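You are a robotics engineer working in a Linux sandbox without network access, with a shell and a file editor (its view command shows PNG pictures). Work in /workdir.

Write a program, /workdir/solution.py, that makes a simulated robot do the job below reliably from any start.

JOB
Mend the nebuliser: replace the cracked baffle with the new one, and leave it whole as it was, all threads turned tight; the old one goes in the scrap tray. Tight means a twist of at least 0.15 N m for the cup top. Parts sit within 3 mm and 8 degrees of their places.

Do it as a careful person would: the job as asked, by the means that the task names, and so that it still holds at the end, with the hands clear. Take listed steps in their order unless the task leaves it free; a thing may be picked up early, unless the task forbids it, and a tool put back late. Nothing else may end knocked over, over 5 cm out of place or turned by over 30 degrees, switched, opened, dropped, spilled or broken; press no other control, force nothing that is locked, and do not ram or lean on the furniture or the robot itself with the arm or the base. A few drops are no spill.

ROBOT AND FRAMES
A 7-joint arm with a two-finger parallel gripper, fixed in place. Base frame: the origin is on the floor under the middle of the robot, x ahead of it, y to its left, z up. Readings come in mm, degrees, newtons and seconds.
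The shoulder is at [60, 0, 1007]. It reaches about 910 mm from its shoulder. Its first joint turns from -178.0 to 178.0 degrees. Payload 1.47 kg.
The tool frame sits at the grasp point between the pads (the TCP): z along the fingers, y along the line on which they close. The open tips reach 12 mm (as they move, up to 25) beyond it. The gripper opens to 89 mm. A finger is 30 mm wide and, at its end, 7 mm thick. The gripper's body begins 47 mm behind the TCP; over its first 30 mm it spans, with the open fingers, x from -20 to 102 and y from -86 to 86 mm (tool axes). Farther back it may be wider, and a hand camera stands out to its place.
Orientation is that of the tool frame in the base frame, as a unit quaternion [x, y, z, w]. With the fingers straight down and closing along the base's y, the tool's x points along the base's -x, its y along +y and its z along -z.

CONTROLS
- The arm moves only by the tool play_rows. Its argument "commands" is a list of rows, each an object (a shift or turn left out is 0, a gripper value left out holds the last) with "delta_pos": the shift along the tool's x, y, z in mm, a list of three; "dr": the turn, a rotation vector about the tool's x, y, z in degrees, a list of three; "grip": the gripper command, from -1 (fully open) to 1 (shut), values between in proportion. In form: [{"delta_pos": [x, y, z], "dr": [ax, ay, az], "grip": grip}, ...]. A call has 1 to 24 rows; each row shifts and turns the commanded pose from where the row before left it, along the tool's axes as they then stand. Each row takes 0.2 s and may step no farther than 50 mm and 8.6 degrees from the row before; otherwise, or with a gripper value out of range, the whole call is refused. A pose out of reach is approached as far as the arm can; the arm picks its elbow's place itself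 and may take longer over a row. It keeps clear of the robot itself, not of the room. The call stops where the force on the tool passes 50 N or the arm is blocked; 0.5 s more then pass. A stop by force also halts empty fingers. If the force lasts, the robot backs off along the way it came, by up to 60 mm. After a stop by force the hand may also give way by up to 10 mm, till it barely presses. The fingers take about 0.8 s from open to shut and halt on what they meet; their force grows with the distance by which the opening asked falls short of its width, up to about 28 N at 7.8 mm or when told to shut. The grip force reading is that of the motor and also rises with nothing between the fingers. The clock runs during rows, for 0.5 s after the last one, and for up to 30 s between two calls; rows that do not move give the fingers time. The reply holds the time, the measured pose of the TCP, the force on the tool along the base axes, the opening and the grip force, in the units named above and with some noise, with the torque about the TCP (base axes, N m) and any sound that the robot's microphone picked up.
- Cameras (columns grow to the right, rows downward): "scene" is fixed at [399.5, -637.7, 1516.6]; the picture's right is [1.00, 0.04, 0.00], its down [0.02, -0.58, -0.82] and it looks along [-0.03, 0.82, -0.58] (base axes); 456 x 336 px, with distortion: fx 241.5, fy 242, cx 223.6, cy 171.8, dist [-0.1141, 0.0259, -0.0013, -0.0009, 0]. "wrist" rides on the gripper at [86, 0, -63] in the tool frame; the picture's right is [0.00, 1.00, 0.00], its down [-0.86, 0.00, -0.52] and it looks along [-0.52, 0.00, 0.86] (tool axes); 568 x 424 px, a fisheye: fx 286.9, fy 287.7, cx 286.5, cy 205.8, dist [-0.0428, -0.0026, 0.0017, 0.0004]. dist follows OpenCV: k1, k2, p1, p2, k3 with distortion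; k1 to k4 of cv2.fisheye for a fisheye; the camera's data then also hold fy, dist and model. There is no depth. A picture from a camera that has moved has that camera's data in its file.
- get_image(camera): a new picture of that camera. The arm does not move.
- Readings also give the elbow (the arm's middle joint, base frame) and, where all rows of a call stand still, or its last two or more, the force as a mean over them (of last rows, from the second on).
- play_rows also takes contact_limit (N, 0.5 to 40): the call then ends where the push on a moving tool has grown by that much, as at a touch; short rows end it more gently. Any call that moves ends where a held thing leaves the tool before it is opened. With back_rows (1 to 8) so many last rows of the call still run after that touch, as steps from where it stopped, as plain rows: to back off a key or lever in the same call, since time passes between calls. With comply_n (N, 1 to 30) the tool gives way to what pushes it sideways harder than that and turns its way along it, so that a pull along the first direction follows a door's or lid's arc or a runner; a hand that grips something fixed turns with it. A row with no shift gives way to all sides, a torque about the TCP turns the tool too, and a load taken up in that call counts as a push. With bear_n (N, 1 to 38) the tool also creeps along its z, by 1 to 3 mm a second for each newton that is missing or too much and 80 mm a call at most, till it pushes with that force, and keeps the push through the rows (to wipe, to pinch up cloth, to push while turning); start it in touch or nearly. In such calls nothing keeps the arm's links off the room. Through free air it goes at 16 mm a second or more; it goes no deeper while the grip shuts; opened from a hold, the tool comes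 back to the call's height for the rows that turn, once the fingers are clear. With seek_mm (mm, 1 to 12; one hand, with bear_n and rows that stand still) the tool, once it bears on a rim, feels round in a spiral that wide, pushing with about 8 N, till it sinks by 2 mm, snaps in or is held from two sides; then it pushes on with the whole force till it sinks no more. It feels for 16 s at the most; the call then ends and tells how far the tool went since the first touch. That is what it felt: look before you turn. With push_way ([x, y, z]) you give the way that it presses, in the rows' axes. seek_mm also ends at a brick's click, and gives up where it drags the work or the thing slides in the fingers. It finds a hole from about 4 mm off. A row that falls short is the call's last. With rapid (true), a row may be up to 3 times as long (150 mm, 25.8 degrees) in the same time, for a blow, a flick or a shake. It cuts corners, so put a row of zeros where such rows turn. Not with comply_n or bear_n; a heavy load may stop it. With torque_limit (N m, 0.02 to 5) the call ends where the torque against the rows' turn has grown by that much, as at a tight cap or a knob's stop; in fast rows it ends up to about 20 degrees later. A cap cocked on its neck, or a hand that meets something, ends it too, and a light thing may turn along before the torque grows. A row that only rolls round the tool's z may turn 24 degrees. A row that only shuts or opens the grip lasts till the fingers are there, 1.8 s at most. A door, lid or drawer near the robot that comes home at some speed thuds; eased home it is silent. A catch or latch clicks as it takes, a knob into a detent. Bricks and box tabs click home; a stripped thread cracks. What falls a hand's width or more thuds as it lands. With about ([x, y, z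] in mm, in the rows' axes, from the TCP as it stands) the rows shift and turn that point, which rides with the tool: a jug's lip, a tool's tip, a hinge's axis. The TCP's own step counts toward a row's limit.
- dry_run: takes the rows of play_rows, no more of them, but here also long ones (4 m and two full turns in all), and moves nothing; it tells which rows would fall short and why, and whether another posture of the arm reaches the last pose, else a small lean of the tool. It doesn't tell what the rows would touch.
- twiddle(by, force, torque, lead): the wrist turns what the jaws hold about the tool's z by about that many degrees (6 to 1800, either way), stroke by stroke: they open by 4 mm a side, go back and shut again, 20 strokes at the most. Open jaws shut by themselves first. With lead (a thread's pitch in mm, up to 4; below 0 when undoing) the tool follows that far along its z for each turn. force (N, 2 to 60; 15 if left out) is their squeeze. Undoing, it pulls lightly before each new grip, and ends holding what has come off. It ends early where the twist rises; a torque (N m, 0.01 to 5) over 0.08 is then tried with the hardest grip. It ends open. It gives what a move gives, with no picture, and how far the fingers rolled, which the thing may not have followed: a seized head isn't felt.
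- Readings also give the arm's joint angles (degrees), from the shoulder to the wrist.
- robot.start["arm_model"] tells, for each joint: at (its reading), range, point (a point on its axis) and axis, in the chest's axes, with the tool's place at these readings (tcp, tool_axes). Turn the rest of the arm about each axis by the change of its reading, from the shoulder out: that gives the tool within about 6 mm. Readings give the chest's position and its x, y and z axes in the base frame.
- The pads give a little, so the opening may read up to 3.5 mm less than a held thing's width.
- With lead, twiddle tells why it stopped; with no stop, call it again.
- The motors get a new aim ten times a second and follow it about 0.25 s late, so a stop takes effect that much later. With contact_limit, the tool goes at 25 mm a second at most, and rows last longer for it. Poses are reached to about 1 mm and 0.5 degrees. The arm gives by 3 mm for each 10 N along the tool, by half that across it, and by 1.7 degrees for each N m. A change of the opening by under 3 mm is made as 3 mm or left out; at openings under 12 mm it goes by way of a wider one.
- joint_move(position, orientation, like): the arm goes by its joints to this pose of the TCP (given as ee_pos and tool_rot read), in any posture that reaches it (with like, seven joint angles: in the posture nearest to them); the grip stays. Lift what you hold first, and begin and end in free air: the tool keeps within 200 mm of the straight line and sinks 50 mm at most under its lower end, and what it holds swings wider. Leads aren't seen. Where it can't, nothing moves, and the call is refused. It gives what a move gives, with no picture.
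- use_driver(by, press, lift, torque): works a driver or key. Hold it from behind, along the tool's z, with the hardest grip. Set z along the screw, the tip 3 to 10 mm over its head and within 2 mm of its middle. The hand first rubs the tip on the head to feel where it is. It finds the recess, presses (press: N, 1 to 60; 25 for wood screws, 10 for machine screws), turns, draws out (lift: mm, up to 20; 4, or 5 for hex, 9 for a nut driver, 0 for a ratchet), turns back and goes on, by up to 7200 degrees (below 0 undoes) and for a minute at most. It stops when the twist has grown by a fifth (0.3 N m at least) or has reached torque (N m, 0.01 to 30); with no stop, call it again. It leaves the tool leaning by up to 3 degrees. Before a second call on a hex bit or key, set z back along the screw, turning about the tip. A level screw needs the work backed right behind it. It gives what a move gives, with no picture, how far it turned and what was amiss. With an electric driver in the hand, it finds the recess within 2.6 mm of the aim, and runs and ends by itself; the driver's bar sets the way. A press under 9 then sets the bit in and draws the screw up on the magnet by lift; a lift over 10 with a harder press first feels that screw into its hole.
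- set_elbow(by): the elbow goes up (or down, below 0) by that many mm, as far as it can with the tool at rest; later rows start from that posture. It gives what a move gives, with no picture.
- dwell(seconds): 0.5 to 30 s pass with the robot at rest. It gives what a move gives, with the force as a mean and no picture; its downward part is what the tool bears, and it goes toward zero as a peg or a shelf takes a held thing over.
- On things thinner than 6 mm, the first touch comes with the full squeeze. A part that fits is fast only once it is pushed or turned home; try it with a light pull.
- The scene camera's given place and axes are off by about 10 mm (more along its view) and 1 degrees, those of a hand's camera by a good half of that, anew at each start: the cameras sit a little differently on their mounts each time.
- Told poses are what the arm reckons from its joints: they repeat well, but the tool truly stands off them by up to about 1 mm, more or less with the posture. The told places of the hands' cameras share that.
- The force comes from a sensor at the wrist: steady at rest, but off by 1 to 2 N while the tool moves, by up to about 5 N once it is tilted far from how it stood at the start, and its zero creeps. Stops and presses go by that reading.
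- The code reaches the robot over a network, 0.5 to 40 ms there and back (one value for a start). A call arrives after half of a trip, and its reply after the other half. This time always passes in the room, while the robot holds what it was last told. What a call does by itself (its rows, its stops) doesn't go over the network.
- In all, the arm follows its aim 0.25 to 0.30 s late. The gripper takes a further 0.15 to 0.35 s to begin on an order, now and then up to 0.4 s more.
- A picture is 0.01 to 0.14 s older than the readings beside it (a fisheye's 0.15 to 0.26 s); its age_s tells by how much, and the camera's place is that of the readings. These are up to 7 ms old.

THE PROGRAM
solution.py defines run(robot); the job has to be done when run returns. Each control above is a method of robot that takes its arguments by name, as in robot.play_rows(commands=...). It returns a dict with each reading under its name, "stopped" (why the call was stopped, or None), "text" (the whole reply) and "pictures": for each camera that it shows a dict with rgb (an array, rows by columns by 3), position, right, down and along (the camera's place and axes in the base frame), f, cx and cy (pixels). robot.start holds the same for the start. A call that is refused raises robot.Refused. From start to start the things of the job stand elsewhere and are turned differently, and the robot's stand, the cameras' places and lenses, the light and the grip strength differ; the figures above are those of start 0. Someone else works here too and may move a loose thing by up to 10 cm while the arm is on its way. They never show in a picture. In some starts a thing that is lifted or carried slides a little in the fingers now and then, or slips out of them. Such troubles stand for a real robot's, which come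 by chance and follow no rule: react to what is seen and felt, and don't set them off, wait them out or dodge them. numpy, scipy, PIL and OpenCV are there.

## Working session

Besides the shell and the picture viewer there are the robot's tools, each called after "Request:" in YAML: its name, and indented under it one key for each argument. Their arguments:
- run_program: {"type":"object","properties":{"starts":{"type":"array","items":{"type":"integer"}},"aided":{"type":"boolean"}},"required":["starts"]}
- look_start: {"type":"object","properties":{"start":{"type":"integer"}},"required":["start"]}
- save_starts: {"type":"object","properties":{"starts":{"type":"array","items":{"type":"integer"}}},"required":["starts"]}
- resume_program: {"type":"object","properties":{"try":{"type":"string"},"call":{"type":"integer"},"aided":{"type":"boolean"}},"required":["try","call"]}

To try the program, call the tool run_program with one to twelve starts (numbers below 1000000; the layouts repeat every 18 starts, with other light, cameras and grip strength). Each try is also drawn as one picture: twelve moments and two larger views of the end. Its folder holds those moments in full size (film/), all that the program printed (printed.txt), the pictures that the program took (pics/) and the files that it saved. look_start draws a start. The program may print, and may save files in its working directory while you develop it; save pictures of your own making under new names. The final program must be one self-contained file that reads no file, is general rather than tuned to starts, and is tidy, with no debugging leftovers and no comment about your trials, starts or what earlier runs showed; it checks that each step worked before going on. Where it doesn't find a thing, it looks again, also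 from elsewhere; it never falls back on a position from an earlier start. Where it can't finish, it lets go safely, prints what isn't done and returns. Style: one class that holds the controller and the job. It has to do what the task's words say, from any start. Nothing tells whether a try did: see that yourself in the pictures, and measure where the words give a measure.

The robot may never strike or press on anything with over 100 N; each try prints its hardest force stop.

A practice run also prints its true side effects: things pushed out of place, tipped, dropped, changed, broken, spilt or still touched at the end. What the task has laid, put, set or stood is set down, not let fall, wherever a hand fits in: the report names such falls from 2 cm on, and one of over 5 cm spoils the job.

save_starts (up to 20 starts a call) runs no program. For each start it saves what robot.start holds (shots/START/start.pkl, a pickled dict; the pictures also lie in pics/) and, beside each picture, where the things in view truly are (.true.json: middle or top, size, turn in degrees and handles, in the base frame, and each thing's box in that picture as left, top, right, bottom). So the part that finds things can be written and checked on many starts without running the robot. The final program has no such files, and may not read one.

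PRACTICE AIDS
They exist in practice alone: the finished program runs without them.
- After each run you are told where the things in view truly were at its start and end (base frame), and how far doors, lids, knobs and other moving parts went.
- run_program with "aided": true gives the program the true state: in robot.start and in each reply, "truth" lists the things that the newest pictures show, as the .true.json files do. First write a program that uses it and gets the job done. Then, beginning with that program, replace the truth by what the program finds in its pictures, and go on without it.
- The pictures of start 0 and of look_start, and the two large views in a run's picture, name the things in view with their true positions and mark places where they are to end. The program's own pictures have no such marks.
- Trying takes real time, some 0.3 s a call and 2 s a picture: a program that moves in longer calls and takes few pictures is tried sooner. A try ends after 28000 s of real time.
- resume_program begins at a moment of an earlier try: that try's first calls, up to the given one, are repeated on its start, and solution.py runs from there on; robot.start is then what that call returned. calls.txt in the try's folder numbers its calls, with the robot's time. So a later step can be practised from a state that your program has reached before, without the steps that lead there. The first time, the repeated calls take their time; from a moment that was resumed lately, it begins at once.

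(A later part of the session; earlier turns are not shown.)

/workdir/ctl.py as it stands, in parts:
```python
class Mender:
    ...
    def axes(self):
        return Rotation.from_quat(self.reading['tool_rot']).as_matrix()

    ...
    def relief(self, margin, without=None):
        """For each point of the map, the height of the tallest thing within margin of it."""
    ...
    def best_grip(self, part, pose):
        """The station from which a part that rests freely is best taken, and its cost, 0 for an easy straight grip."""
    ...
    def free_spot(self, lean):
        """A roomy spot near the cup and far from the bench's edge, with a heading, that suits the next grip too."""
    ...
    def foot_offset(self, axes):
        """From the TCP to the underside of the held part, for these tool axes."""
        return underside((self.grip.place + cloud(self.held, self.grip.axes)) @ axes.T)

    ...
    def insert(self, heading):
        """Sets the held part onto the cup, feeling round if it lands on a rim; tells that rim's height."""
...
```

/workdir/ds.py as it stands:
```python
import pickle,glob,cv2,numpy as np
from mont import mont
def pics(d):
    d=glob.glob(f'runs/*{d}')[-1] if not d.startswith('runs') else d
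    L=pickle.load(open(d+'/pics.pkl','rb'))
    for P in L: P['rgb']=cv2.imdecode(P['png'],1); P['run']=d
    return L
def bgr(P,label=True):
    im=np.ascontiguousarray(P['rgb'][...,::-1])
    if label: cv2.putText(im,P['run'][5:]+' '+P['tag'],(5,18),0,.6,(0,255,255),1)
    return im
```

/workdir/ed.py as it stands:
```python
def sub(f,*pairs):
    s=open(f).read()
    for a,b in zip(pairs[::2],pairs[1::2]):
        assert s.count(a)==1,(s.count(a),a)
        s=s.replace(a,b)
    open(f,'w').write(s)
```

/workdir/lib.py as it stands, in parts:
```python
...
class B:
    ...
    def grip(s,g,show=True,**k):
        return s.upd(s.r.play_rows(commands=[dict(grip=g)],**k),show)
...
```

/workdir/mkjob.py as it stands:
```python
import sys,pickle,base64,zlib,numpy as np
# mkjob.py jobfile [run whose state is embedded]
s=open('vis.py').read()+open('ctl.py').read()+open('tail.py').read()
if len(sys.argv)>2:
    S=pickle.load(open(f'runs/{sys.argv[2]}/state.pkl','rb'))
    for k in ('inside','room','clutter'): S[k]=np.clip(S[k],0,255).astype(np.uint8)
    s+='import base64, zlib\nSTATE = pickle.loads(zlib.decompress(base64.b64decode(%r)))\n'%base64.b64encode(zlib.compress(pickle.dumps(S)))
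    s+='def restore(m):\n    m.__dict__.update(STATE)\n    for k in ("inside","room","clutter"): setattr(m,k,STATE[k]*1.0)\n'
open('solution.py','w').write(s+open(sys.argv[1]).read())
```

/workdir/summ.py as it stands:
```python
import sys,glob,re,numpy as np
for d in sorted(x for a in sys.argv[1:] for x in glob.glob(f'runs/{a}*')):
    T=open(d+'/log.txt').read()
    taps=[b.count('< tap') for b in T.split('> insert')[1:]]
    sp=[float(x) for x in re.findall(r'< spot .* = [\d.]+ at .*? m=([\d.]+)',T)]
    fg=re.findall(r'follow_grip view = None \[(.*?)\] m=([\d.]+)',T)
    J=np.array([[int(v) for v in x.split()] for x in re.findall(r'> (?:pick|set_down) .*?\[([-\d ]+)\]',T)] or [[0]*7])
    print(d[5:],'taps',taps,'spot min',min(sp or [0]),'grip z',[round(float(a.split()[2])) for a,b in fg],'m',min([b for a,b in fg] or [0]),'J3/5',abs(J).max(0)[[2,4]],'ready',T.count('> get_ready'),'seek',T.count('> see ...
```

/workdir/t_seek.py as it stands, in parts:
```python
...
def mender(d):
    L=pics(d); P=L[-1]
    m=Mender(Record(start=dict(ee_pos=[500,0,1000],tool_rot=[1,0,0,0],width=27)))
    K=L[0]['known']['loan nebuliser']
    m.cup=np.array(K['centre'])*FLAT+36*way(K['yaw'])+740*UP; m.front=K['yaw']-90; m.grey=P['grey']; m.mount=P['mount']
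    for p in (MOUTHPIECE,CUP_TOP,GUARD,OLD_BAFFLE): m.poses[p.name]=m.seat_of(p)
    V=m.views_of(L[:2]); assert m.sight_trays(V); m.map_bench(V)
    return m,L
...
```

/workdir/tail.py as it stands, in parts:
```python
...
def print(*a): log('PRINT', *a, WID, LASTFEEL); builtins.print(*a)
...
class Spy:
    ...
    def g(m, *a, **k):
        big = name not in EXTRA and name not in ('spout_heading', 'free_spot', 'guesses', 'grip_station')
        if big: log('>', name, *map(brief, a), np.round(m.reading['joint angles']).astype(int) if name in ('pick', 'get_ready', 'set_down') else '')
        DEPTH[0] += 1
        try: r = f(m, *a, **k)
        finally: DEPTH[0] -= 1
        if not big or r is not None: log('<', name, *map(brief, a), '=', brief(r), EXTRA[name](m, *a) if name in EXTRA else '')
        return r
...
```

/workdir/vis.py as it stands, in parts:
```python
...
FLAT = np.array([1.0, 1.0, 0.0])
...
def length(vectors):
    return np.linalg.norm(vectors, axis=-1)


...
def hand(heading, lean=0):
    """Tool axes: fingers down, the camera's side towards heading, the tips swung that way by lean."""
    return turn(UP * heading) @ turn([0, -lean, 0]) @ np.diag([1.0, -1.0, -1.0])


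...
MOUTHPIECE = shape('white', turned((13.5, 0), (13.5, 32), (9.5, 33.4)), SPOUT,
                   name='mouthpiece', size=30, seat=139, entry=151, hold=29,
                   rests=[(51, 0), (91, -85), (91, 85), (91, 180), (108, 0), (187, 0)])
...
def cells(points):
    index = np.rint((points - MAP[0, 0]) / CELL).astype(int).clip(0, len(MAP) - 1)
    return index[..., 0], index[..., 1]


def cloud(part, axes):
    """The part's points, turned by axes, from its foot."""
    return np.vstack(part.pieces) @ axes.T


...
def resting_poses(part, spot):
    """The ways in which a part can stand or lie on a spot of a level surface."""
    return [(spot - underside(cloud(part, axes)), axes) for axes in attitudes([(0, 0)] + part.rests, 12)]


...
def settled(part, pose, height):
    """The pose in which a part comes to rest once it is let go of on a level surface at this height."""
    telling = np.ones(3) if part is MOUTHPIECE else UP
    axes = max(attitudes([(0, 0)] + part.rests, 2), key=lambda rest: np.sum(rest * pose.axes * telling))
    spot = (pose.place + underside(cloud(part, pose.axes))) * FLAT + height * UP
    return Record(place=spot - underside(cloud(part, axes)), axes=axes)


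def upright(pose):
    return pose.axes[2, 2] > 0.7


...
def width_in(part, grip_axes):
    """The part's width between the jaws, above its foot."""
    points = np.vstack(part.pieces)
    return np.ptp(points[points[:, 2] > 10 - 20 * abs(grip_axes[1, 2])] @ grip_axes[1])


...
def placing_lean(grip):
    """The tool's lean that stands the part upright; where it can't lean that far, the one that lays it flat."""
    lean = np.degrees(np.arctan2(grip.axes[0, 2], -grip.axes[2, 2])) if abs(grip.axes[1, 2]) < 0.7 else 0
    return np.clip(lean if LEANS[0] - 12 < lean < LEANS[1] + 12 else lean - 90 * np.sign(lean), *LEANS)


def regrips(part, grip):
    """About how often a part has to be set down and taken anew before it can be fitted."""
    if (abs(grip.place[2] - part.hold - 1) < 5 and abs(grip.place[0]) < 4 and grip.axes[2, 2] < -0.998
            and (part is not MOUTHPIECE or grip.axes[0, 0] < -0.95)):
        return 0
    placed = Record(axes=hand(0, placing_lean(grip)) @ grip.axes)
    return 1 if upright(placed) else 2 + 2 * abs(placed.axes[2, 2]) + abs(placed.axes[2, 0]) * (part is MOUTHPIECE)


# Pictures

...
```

```bash
cd /workdir && cat t_seek.py && cat > t_plan2.py <<'EOF'
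exec(open('t_seek.py').read())
import sys
rng=np.random.default_rng(int(sys.argv[1]))
def tr(ax):
    t=np.degrees(np.arccos(np.clip(ax[2,2],-1,1))); return '%d/%d'%(round(t),round(np.degrees(np.arcsin(np.clip(ax[2,0],-1,1)))))
for d in ('028_start56','028_start66','028_start59'):
  m,L=mender(d)
  for part in eval(sys.argv[2]):
    keep=m.poses[part.name]
    for i in range(int(sys.argv[3])):
        R=m.relief(3,part)
        while True:
            spot=m.cup+rng.uniform(-200,200,3)*FLAT; P=resting_poses(part,spot)[30:]; pl,ax=P[rng.integers(len(P))]
            if m.inside[cells(spot)]>40 and R[cells(pl+cloud(part,ax))].max()==0: break
        pose=Record(place=pl,axes=ax); s=''
        for k in range(6):
            m.poses[part.name]=pose; m.held=None; g=m.best_grip(part,pose); pt,h,l=g.station; A=hand(h,l)
            m.grip=Record(place=(pose.place-pt)@A,axes=A.T@pose.axes); m.grip.width=width_in(part,m.grip.axes)
            s+='[%s] %.0f:%.1f '%(tr(pose.axes),l,g.cost-regrips(part,m.grip))
            if not regrips(part,m.grip): break
            m.held=part; m.reading.update(ee_pos=pt,tool_rot=Rotation.from_matrix(A).as_quat(),width=m.grip.width)
            l=placing_lean(m.grip); sp,h=m.free_spot(l); A=hand(h,l); s+='>%.0f '%l
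            pose=settled(part,Record(place=sp-m.foot_offset(A)+A@m.grip.place,axes=A@m.grip.axes),740)
        print(part.name[:5],s)
    m.held=None; m.poses[part.name]=keep
EOF
python - <<'EOF'
import sys; sys.path.insert(0,'/workdir')
from ed import sub
sub('/workdir/vis.py',
"""    placed = Record(axes=hand(0, placing_lean(grip)) @ grip.axes)
    return 1 if upright(placed) else 2 + 2 * abs(placed.axes[2, 2]) + abs(placed.axes[2, 0]) * (part is MOUTHPIECE)
""",
"""    placed = Record(axes=hand(0, placing_lean(grip)) @ grip.axes)
    if upright(placed):
        return 1 + 2 * length(placed.axes[:2, 2])
    return 2 + 2 * abs(placed.axes[2, 2]) + abs(placed.axes[2, 0]) * (part is MOUTHPIECE)
""")
EOF
time python t_plan2.py 1 '(MOUTHPIECE,)' 10
```

```text
from ds import *
import sys,time,re
exec(open('vis.py').read()+open('ctl.py').read())
np.set_printoptions(precision=0,suppress=True,linewidth=200)
def mender(d):
    L=pics(d); P=L[-1]
    m=Mender(Record(start=dict(ee_pos=[500,0,1000],tool_rot=[1,0,0,0],width=27)))
    K=L[0]['known']['loan nebuliser']
    m.cup=np.array(K['centre'])*FLAT+36*way(K['yaw'])+740*UP; m.front=K['yaw']-90; m.grey=P['grey']; m.mount=P['mount']
    for p in (MOUTHPIECE,CUP_TOP,GUARD,OLD_BAFFLE): m.poses[p.name]=m.seat_of(p)
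    V=m.views_of(L[:2]); assert m.sight_trays(V); m.map_bench(V)
    return m,L
def after_drop(d,L,name):
    n=int(re.search(r'(\d+) +\d+ +DROP '+name,open(L[0]['run']+'/log.txt').read()).group(1))
    return [P for P in L if int(P['tag'])>n]
mouth [108/-72] 10:0.3 >28 [108/-72] -33:0.2 >66 [0/0] 0:0.0 >0 [0/0] 0:0.1 
mouth [173/7] -33:2.4 >57 [91/-5] -33:0.3 >58 [0/0] 0:0.1 
mouth [173/7] 40:3.4 >-33 [91/-5] -33:0.2 >58 [0/0] 0:0.1 
mouth [91/89] -33:1.5 >0 [91/89] -33:0.2 >58 [0/0] 0:0.0 
mouth [173/7] -33:0.2 >57 [91/-5] -33:0.3 >58 [0/0] 0:0.1 
mouth [91/-5] -33:0.3 >58 [0/0] 0:0.1 
mouth [91/-5] -33:0.4 >58 [0/0] 0:0.1 
mouth [91/-5] -16:0.2 >66 [0/0] 0:0.2 
mouth [51/-51] 24:0.1 >-27 [0/0] 0:0.0 
mouth [91/89] 0:0.1 >1 [91/89] -33:0.2 >58 [0/0] 0:0.0 
mouth [91/89] 0:0.2 >0 [91/89] -33:0.3 >58 [0/0] 0:0.0 
mouth [173/7] -33:0.2 >57 [91/-5] -33:0.3 >58 [0/0] 0:0.1 
mouth [108/-72] 10:5.4 >-8 [108/-72] -33:0.2 >66 [0/0] 0:0.0 >0 [0/0] 0:0.1 
mouth [91/-5] -33:0.4 >58 [0/0] 0:0.1 
mouth [108/-72] 24:0.2 >0 [108/-72] 0:0.0 >-18 [108/-72] -33:0.2 >66 [0/0] 0:0.0 >0 [0/0] 0:0.1 
mouth [91/-5] 0:0.0 >-1 [91/-5] -33:0.2 >58 [0/0] 0:0.1 
mouth [51/-51] 24:0.4 >-27 [0/0] 0:0.0 
mouth [173/7] -33:0.3 >57 [91/-5] -33:0.3 >58 [0/0] 0:0.1 
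mouth [91/-5] -33:0.3 >58 [0/0] 0:0.1 
mouth [108/-72] 0:0.1 >18 [108/-72] -33:0.2 >66 [0/0] 0:0.0 >0 [0/0] 0:0.1 
mouth [108/-72] 0:0.1 >-18 [108/-72] -33:0.2 >66 [0/0] 10:0.0 >10 [0/0] 0:0.1 
mouth [91/89] -16:0.1 >66 [0/0] 0:0.1 
mouth [91/89] 0:0.1 >-1 [91/89] -33:0.2 >58 [0/0] 0:0.1 
mouth [91/-5] 0:0.0 >-1 [91/-5] -33:0.2 >58 [0/0] 0:0.1 
mouth [51/-51] 0:0.1 >51 [0/0] 0:0.0 >0 [0/0] 0:0.1 
mouth [91/-5] 0:0.0 >1 [91/-5] -33:0.2 >58 [0/0] 0:0.1 
mouth [108/-72] -33:1.5 >66 [0/0] 0:0.0 >0 [0/0] 0:0.1 
mouth [91/-5] -16:0.2 >66 [0/0] 0:0.1 
mouth [91/-5] -16:0.3 >66 [0/0] 0:0.1 
mouth [108/-72] 0:0.0 >-18 [108/-72] -33:0.2 >66 [0/0] 10:0.0 >10 [0/0] 0:0.1 
real	4m40.961s
user	4m35.896s
sys	0m0.196s
```

```bash
cd /workdir && cat vis.py ctl.py tail.py > solution.py && python -c "import ast;ast.parse(open('solution.py').read())" && awk 'length>120{print FILENAME": "FNR}' vis.py ctl.py
```

```text
ctl.py: 514
ctl.py: 673
```

Request:
run_program:
  starts: [70,71,72,73,74,75,76,77,78,79,80,81]
  aided: true

```text
start 70: the program ran to its end; ended at 442 s after 264 calls; force stops 0; side effects: none; picture: runs/029_start70/film.png
truly, at the start (base frame, mm): loan nebuliser middle [614.0, -132.0, 797.0], turned -80.0 degrees; new baffle middle [684.0, 109.0, 764.0], turned 1.0 degrees; cup top middle [620.0, -166.0, 868.0], turned -80.0 degrees; mouthpiece middle [608.0, -168.0, 898.0], turned -80.0 degrees; scrap tray inside top [665.0, -356.0, 744.0], turned -81.0 degrees; white spares tray middle [681.0, 76.0, 744.0], turned -67.0 degrees
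truly, at the end (base frame, mm): loan nebuliser middle [614.0, -132.0, 797.0], turned -81.0 degrees; cup top middle [620.0, -167.0, 868.0], turned 58.0 degrees; mouthpiece middle [608.0, -169.0, 898.0], turned -79.0 degrees; cracked baffle middle [660.0, -355.0, 764.0], turned -122.0 degrees; scrap tray inside top [666.0, -356.0, 744.0], turned -81.0 degrees; scrap tray middle [666.0, -356.0, 755.0], turned -81.0 degrees; white spares tray middle [681.0, 76.0, 744.0], turned -67.0 degrees
The nebuliser is mended.

start 71: the program ran to its end; ended at 430 s after 265 calls; force stops 1, the hardest at 50 N; side effects: none; picture: runs/029_start71/film.png
truly, at the start (base frame, mm): loan nebuliser middle [660.0, 52.0, 797.0], turned -83.0 degrees; new baffle middle [594.0, 258.0, 764.0], turned -173.0 degrees; cup top middle [664.0, 17.0, 868.0], turned -83.0 degrees; mouthpiece middle [652.0, 15.0, 898.0], turned -83.0 degrees; scrap tray inside top [609.0, -222.0, 744.0], turned -80.0 degrees
truly, at the end (base frame, mm): loan nebuliser middle [659.0, 51.0, 797.0], turned -83.0 degrees; cup top middle [663.0, 16.0, 868.0], turned 65.0 degrees; mouthpiece middle [651.0, 14.0, 898.0], turned -81.0 degrees; cracked baffle middle [607.0, -221.0, 764.0], turned -112.0 degrees; scrap tray inside top [609.0, -222.0, 744.0], turned -80.0 degrees; scrap tray middle [609.0, -222.0, 755.0], turned -80.0 degrees; nebuliser leaflet middle [868.0, 32.0, 873.0], turned -91.0 degrees; white spares tray middle [613.0, 246.0, 744.0], turned -57.0 degrees
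The nebuliser is mended.

start 72: the program ran to its end; ended at 468 s after 282 calls; force stops 1, the hardest at 58 N; side effects: none; picture: runs/029_start72/film.png
truly, at the start (base frame, mm): loan nebuliser middle [608.0, -31.0, 797.0], turned -73.0 degrees; new baffle middle [686.0, 165.0, 764.0], turned -97.0 degrees; cup top middle [619.0, -65.0, 868.0], turned -73.0 degrees; mouthpiece middle [607.0, -68.0, 898.0], turned -73.0 degrees; scrap tray inside top [738.0, -240.0, 744.0], turned -107.0 degrees; green t-shirt middle [647.0, -513.0, 792.0], its own corners (two of the hem, then the upper outer ends) [[757.0, -488.0, 795.0], [754.0, -564.0, 789.0], [675.0, -580.0, 791.0], [678.0, -451.0, 792.0]], the middle of its top edge [759.0, -511.0, 791.0], 28% lying open
truly, at the end (base frame, mm): loan nebuliser middle [608.0, -32.0, 797.0], turned -73.0 degrees; cup top middle [618.0, -65.0, 868.0], turned 177.0 degrees; mouthpiece middle [607.0, -69.0, 898.0], turned -69.0 degrees; cracked baffle middle [729.0, -238.0, 764.0], turned -110.0 degrees; scrap tray inside top [738.0, -240.0, 744.0], turned -107.0 degrees; white spares tray middle [686.0, 165.0, 744.0], turned -97.0 degrees; scrap tray middle [738.0, -240.0, 755.0], turned -107.0 degrees
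The nebuliser is mended.

start 73: the program ran to its end; ended at 456 s after 277 calls; force stops 0; side effects: none; picture: runs/029_start73/film.png
truly, at the start (base frame, mm): loan nebuliser middle [608.0, 26.0, 797.0], turned -71.0 degrees; new baffle middle [638.0, 274.0, 764.0], turned 97.0 degrees; cup top middle [619.0, -7.0, 868.0], turned -71.0 degrees; mouthpiece middle [608.0, -11.0, 898.0], turned -71.0 degrees; scrap tray inside top [621.0, -222.0, 744.0], turned -73.0 degrees; scrap tray middle [621.0, -222.0, 755.0], turned -73.0 degrees
truly, at the end (base frame, mm): loan nebuliser middle [608.0, 25.0, 797.0], turned -71.0 degrees; cup top middle [619.0, -8.0, 868.0], turned 179.0 degrees; mouthpiece middle [608.0, -12.0, 898.0], turned -69.0 degrees; cracked baffle middle [618.0, -219.0, 764.0], turned -112.0 degrees; scrap tray inside top [621.0, -222.0, 744.0], turned -73.0 degrees; scrap tray middle [621.0, -222.0, 755.0], turned -73.0 degrees; white spares tray middle [635.0, 230.0, 744.0], turned -91.0 degrees; nebuliser leaflet middle [854.0, 78.0, 873.0], turned -100.0 degrees
The nebuliser is mended.

start 74: the program ran to its end; ended at 443 s after 277 calls; force stops 0; side effects: none; picture: runs/029_start74/film.png
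truly, at the start (base frame, mm): loan nebuliser middle [414.0, -106.0, 797.0], turned -93.0 degrees; new baffle middle [485.0, 113.0, 764.0], turned -84.0 degrees; cup top middle [413.0, -141.0, 868.0], turned -93.0 degrees; mouthpiece middle [400.0, -140.0, 898.0], turned -93.0 degrees; scrap tray inside top [552.0, -327.0, 744.0], turned -77.0 degrees; white spares tray middle [485.0, 113.0, 744.0], turned -84.0 degrees
truly, at the end (base frame, mm): loan nebuliser middle [414.0, -106.0, 797.0], turned -93.0 degrees; cup top middle [412.0, -141.0, 868.0], turned 56.0 degrees; mouthpiece middle [399.0, -140.0, 898.0], turned -92.0 degrees; cracked baffle middle [552.0, -326.0, 764.0], turned -124.0 degrees; scrap tray inside top [552.0, -327.0, 744.0], turned -77.0 degrees; white spares tray middle [485.0, 113.0, 744.0], turned -84.0 degrees
The nebuliser is mended.

start 75: the program ran to its end; ended at 460 s after 270 calls; force stops 0; side effects: none; picture: runs/029_start75/film.png
truly, at the start (base frame, mm): loan nebuliser middle [695.0, 22.0, 797.0], turned -103.0 degrees; new baffle middle [694.0, 281.0, 764.0], turned -98.0 degrees; cup top middle [688.0, -12.0, 868.0], turned -103.0 degrees; mouthpiece middle [676.0, -9.0, 898.0], turned -103.0 degrees; scrap tray inside top [717.0, -186.0, 744.0], turned -88.0 degrees
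truly, at the end (base frame, mm): loan nebuliser middle [696.0, 21.0, 797.0], turned -103.0 degrees; cup top middle [688.0, -13.0, 868.0], turned 150.0 degrees; mouthpiece middle [676.0, -11.0, 898.0], turned -101.0 degrees; cracked baffle middle [715.0, -184.0, 764.0], turned -105.0 degrees; scrap tray inside top [717.0, -186.0, 744.0], turned -88.0 degrees; scrap tray middle [717.0, -186.0, 755.0], turned -88.0 degrees; white spares tray middle [694.0, 281.0, 744.0], turned -98.0 degrees
The nebuliser is mended.

start 76: the program ran to its end; ended at 430 s after 270 calls; force stops 0; side effects: none; picture: runs/029_start76/film.png
truly, at the start (base frame, mm): loan nebuliser middle [507.0, 30.0, 797.0], turned -78.0 degrees; new baffle middle [561.0, 261.0, 764.0], turned 92.0 degrees; cup top middle [514.0, -4.0, 868.0], turned -78.0 degrees; mouthpiece middle [502.0, -7.0, 898.0], turned -78.0 degrees; scrap tray inside top [569.0, -210.0, 744.0], turned -119.0 degrees; white spares tray middle [543.0, 218.0, 744.0], turned -103.0 degrees
truly, at the end (base frame, mm): loan nebuliser middle [507.0, 30.0, 797.0], turned -79.0 degrees; cup top middle [514.0, -4.0, 868.0], turned 40.0 degrees; mouthpiece middle [502.0, -7.0, 898.0], turned -77.0 degrees; cracked baffle middle [567.0, -208.0, 764.0], turned -112.0 degrees; scrap tray inside top [569.0, -210.0, 744.0], turned -119.0 degrees; scrap tray middle [569.0, -210.0, 755.0], turned -119.0 degrees; white spares tray middle [543.0, 219.0, 744.0], turned -103.0 degrees
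The nebuliser is mended.

start 77: the program ran to its end; ended at 440 s after 259 calls; force stops 0; side effects: none; picture: runs/029_start77/film.png
truly, at the start (base frame, mm): loan nebuliser middle [689.0, 77.0, 797.0], turned -75.0 degrees; new baffle middle [595.0, 318.0, 764.0], turned 20.0 degrees; cup top middle [698.0, 43.0, 868.0], turned -75.0 degrees; mouthpiece middle [687.0, 40.0, 898.0], turned -75.0 degrees; scrap tray inside top [668.0, -164.0, 744.0], turned -81.0 degrees
truly, at the end (base frame, mm): loan nebuliser middle [689.0, 77.0, 797.0], turned -75.0 degrees; cup top middle [698.0, 43.0, 868.0], turned 99.0 degrees; mouthpiece middle [687.0, 39.0, 898.0], turned -72.0 degrees; cracked baffle middle [664.0, -163.0, 764.0], turned -105.0 degrees; scrap tray inside top [668.0, -164.0, 744.0], turned -81.0 degrees; scrap tray middle [668.0, -164.0, 755.0], turned -81.0 degrees; nebuliser leaflet middle [903.0, 55.0, 873.0], turned -90.0 degrees; white spares tray middle [626.0, 330.0, 744.0], turned -74.0 degrees
The nebuliser is mended.

start 78: the program ran to its end; ended at 439 s after 267 calls; force stops 0; side effects: none; picture: runs/029_start78/film.png
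truly, at the start (base frame, mm): loan nebuliser middle [444.0, -62.0, 797.0], turned -122.0 degrees; new baffle middle [538.0, 184.0, 764.0], turned -32.0 degrees; cup top middle [425.0, -92.0, 868.0], turned -122.0 degrees; mouthpiece middle [415.0, -85.0, 898.0], turned -122.0 degrees; scrap tray inside top [495.0, -310.0, 744.0], turned -118.0 degrees; white spares tray middle [522.0, 178.0, 744.0], turned -67.0 degrees; nebuliser leaflet middle [734.0, -64.0, 873.0], turned -93.0 degrees
truly, at the end (base frame, mm): loan nebuliser middle [444.0, -62.0, 797.0], turned -122.0 degrees; cup top middle [425.0, -92.0, 868.0], turned 49.0 degrees; mouthpiece middle [414.0, -86.0, 898.0], turned -119.0 degrees; cracked baffle middle [493.0, -310.0, 764.0], turned -127.0 degrees; scrap tray inside top [495.0, -310.0, 744.0], turned -118.0 degrees; scrap tray middle [495.0, -310.0, 755.0], turned -118.0 degrees
The nebuliser is mended.

start 79: the program ran to its end; ended at 429 s after 260 calls; force stops 0; side effects: none; picture: runs/029_start79/film.png
truly, at the start (base frame, mm): loan nebuliser middle [564.0, -87.0, 797.0], turned -68.0 degrees; new baffle middle [550.0, 167.0, 764.0], turned -23.0 degrees; cup top middle [577.0, -119.0, 868.0], turned -68.0 degrees; mouthpiece middle [566.0, -124.0, 898.0], turned -68.0 degrees; scrap tray inside top [558.0, -331.0, 744.0], turned -103.0 degrees
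truly, at the end (base frame, mm): loan nebuliser middle [564.0, -87.0, 797.0], turned -68.0 degrees; cup top middle [577.0, -119.0, 868.0], turned 61.0 degrees; mouthpiece middle [566.0, -124.0, 898.0], turned -66.0 degrees; cracked baffle middle [556.0, -330.0, 764.0], turned -123.0 degrees; scrap tray inside top [558.0, -331.0, 744.0], turned -103.0 degrees; scrap tray middle [558.0, -331.0, 755.0], turned -103.0 degrees; white spares tray middle [582.0, 173.0, 744.0], turned -59.0 degrees; nebuliser leaflet middle [826.0, -169.0, 873.0], turned -85.0 degrees
The nebuliser is mended.

start 80: the program ran to its end; ended at 461 s after 278 calls; force stops 0; side effects: none; picture: runs/029_start80/film.png
truly, at the start (base frame, mm): loan nebuliser middle [527.0, -55.0, 797.0], turned -100.0 degrees; new baffle middle [611.0, 155.0, 764.0], turned 134.0 degrees; cup top middle [521.0, -90.0, 868.0], turned -100.0 degrees; mouthpiece middle [509.0, -87.0, 898.0], turned -100.0 degrees; scrap tray inside top [607.0, -301.0, 744.0], turned -67.0 degrees; white spares tray middle [637.0, 144.0, 744.0], turned -92.0 degrees
truly, at the end (base frame, mm): loan nebuliser middle [526.0, -55.0, 797.0], turned -100.0 degrees; cup top middle [520.0, -90.0, 868.0], turned 115.0 degrees; mouthpiece middle [508.0, -88.0, 898.0], turned -98.0 degrees; cracked baffle middle [606.0, -300.0, 764.0], turned -123.0 degrees; scrap tray inside top [607.0, -301.0, 744.0], turned -67.0 degrees; scrap tray middle [607.0, -301.0, 755.0], turned -67.0 degrees; white spares tray middle [637.0, 144.0, 744.0], turned -92.0 degrees
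The nebuliser is mended.

start 81: the program ran to its end; ended at 446 s after 270 calls; force stops 0; side effects: none; picture: runs/029_start81/film.png
truly, at the start (base frame, mm): loan nebuliser middle [459.0, 67.0, 797.0], turned -107.0 degrees; new baffle middle [510.0, 365.0, 764.0], turned -25.0 degrees; cup top middle [448.0, 34.0, 868.0], turned -107.0 degrees; mouthpiece middle [437.0, 37.0, 898.0], turned -107.0 degrees; scrap tray inside top [536.0, -173.0, 744.0], turned -79.0 degrees; white spares tray middle [538.0, 333.0, 744.0], turned -96.0 degrees
truly, at the end (base frame, mm): loan nebuliser middle [458.0, 66.0, 797.0], turned -108.0 degrees; cup top middle [447.0, 33.0, 868.0], turned 131.0 degrees; mouthpiece middle [435.0, 37.0, 898.0], turned -107.0 degrees; cracked baffle middle [536.0, -172.0, 764.0], turned -111.0 degrees; scrap tray inside top [536.0, -173.0, 744.0], turned -79.0 degrees; scrap tray middle [536.0, -173.0, 755.0], turned -79.0 degrees
The nebuliser is mended.
```

```bash
cd /workdir && python summ.py 029 && cp vis.py old/vis29.py && cp ctl.py old/ctl29.py && grep -n -B6 -A3 "passed its limit" runs/029_start72/log.txt runs/029_start71/log.txt | cut -c1-260
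```

```text
029_start70 taps [1, 1, 2, 2] spot min 0.83 grip z [28, 28, 47, 49, 50, 47, 28, 29] m 0.94 J3/5 [47 23] ready 2 seek 0 moved [] tq ['0.49'] []
029_start71 taps [1, 1, 2, 2] spot min 0.67 grip z [29, 30, 46, 49, 49, 47, 28, 28] m 0.94 J3/5 [27 14] ready 1 seek 0 moved [] tq ['0.59'] []
029_start72 taps [1, 1, 2, 2] spot min 0.84 grip z [28, 28, 47, 49, 50, 46, 27, 28] m 0.70 J3/5 [26 20] ready 1 seek 1 moved [] tq ['0.52'] []
029_start73 taps [1, 1, 2, 2] spot min 0.8 grip z [29, 28, 47, 50, 49, 47, 28, 28] m 0.89 J3/5 [25 13] ready 1 seek 1 moved [] tq ['0.39'] []
029_start74 taps [1, 1, 2, 2] spot min 0.77 grip z [30, 28, 46, 52, 49, 47, 28, 28] m 0.65 J3/5 [39 18] ready 2 seek 0 moved [] tq ['0.35'] []
029_start75 taps [1, 1, 2, 2] spot min 0.71 grip z [29, 28, 47, 49, 50, 47, 28, 29] m 0.84 J3/5 [30 18] ready 1 seek 0 moved ['mouthpiece'] tq ['0.46'] []
029_start76 taps [1, 1, 2, 2] spot min 0.85 grip z [28, 27, 47, 49, 50, 47, 28, 29] m 0.64 J3/5 [37 15] ready 3 seek 0 moved [] tq ['0.56'] []
029_start77 taps [1, 1, 2, 2] spot min 0.68 grip z [30, 28, 46, 50, 50, 47, 28, 29] m 0.73 J3/5 [15  9] ready 1 seek 0 moved [] tq ['0.6'] []
029_start78 taps [1, 1, 2, 2] spot min 0.82 grip z [29, 29, 45, 50, 50, 47, 28, 29] m 0.88 J3/5 [29  8] ready 1 seek 0 moved [] tq ['0.48'] []
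029_start79 taps [1, 1, 2, 2] spot min 0.73 grip z [29, 29, 47, 49, 52, 48, 28, 29] m 0.88 J3/5 [25  9] ready 1 seek 0 moved [] tq ['0.55'] []
029_start80 taps [1, 1, 2, 2] spot min 0.81 grip z [29, 28, 48, 50, 49, 46, 27, 30] m 0.82 J3/5 [45 12] ready 2 seek 0 moved [] tq ['0.4'] []
029_start81 taps [1, 1, 2, 2] spot min 0.67 grip z [29, 27, 47, 50, 49, 47, 28, 28] m 0.94 J3/5 [47 16] ready 2 seek 0 moved [] tq ['0.54'] []
runs/029_start72/log.txt-136- 262   433    bear 10 [619.9 -64.9 912.1] [-3.0, -0.5, 10.0]
runs/029_start72/log.txt-137- 266   440     < spout_heading view = -0.6 cup [618.2 -65.4 739.9] front 196.8 err [-0.3  1.  -0.1] -0.2 true 4.0
runs/029_start72/log.txt-138- 266   440    < spout_heading view = -0.6 cup [618.2 -65.4 739.9] front 196.8 err [-0.3  1.  -0.1] -0.2 true 4.0
runs/029_start72/log.txt-139- 270   448    bear 16 [620.1 -66.6 942.7] [-3.5, -0.2, 14.6]
runs/029_start72/log.txt-140- 271   450    bear 20 [618.  -66.9 941.3] [-2.6, -0.7, 18.2]
runs/029_start72/log.txt-141- 272   452    bear 24 [617.8 -67.1 940.9] [-0.6, -0.2, 23.8]
runs/029_start72/log.txt:142: 273   453    # [618.2 -66.5 937.5] 0.0 ['heard: snap', 'stopped in row 4: the force on the tool passed its limit at 58 N (the readings are from after the stop); the commanded pose is now the measured one']
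runs/029_start72/log.txt-143- 273   453    bear 28 [618.2 -66.5 937.5] [-0.6, -0.5, 0.7]
runs/029_start72/log.txt-144- 279   462   < check_seated mouthpiece = None at [618.1 -65.3 878.5] m=0.94err [-0.  -0.4  0.2] tilt 0/0 yaw -1
runs/029_start72/log.txt-145- 281   465    < spout_heading view = 4.1 cup [617.8 -65.5 739.9] front 196.5 err [-0.7  0.9 -0.1] -0.5 true 4.0
--
runs/029_start71/log.txt-125- 247   396    bear 6 [662.3  17.6 912.2] [1.0, -0.2, 0.9]
runs/029_start71/log.txt-126- 247   396   < insert 7.2 = 151.2 
runs/029_start71/log.txt-127- 247   396   > push_on 151.2 
runs/029_start71/log.txt-128- 248   399    bear 10 [662.2  17.7 910.8] [-1.7, -0.3, 9.6]
runs/029_start71/log.txt-129- 252   405     < spout_heading view = 1.8 cup [662.7  17.3 739.6] front 187.0 err [-0.6  2.  -0.4] 0.0 true 2.0
runs/029_start71/log.txt-130- 252   405    < spout_heading view = 1.8 cup [662.7  17.3 739.6] front 187.0 err [-0.6  2.  -0.4] 0.0 true 2.0
runs/029_start71/log.txt:131: 256   415    # [665.5  17.5 937.1] 0.0 ['heard: snap', 'stopped in row 7: the force on the tool passed its limit at 50 N (the readings are from after the stop); the commanded pose is now the measured one']
runs/029_start71/log.txt-132- 256   415    bear 16 [665.5  17.5 937.1] [0.2, 0.1, 0.7]
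runs/029_start71/log.txt-133- 262   424   < check_seated mouthpiece = None at [662.7  17.8 878.3] m=0.99err [0.  1.9 0.1] tilt 0/0 yaw 0
runs/029_start71/log.txt-134- 264   427    < spout_heading view = 2.1 cup [663.   17.6 739.6] front 187.0 err [-0.4  2.4 -0.4] -0.0 true 2.0
```

View /workdir/runs/029_start72/film.png

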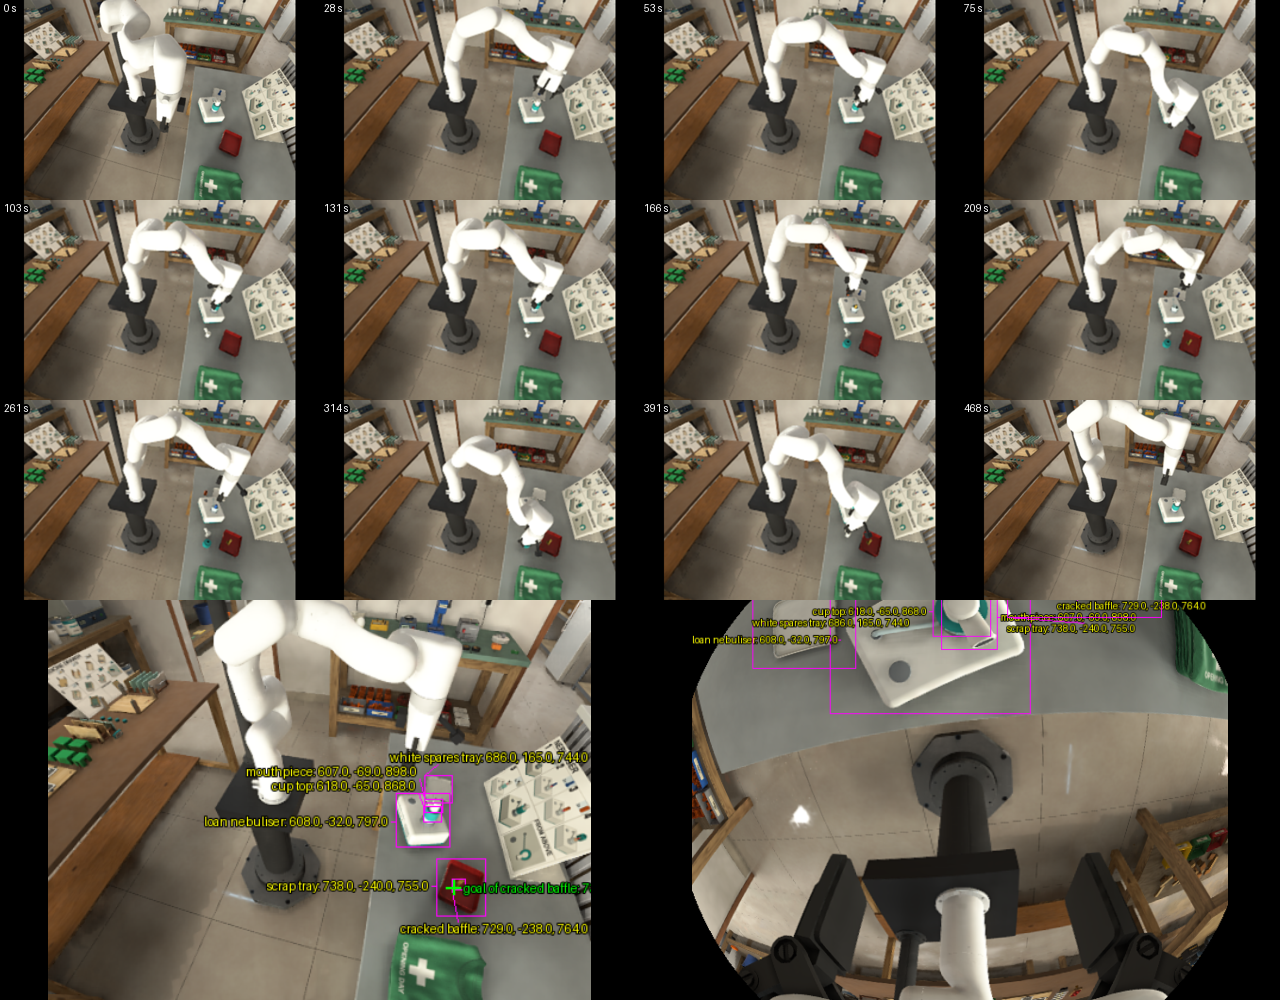

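```bash
cd /workdir && python mkjob.py j_drop.py && tail -3 solution.py
```

```text
    m.put_on, m.carry, m.play = _put, _carry, _play
    m.mend()
SEED = 0; NDROP = 2
```

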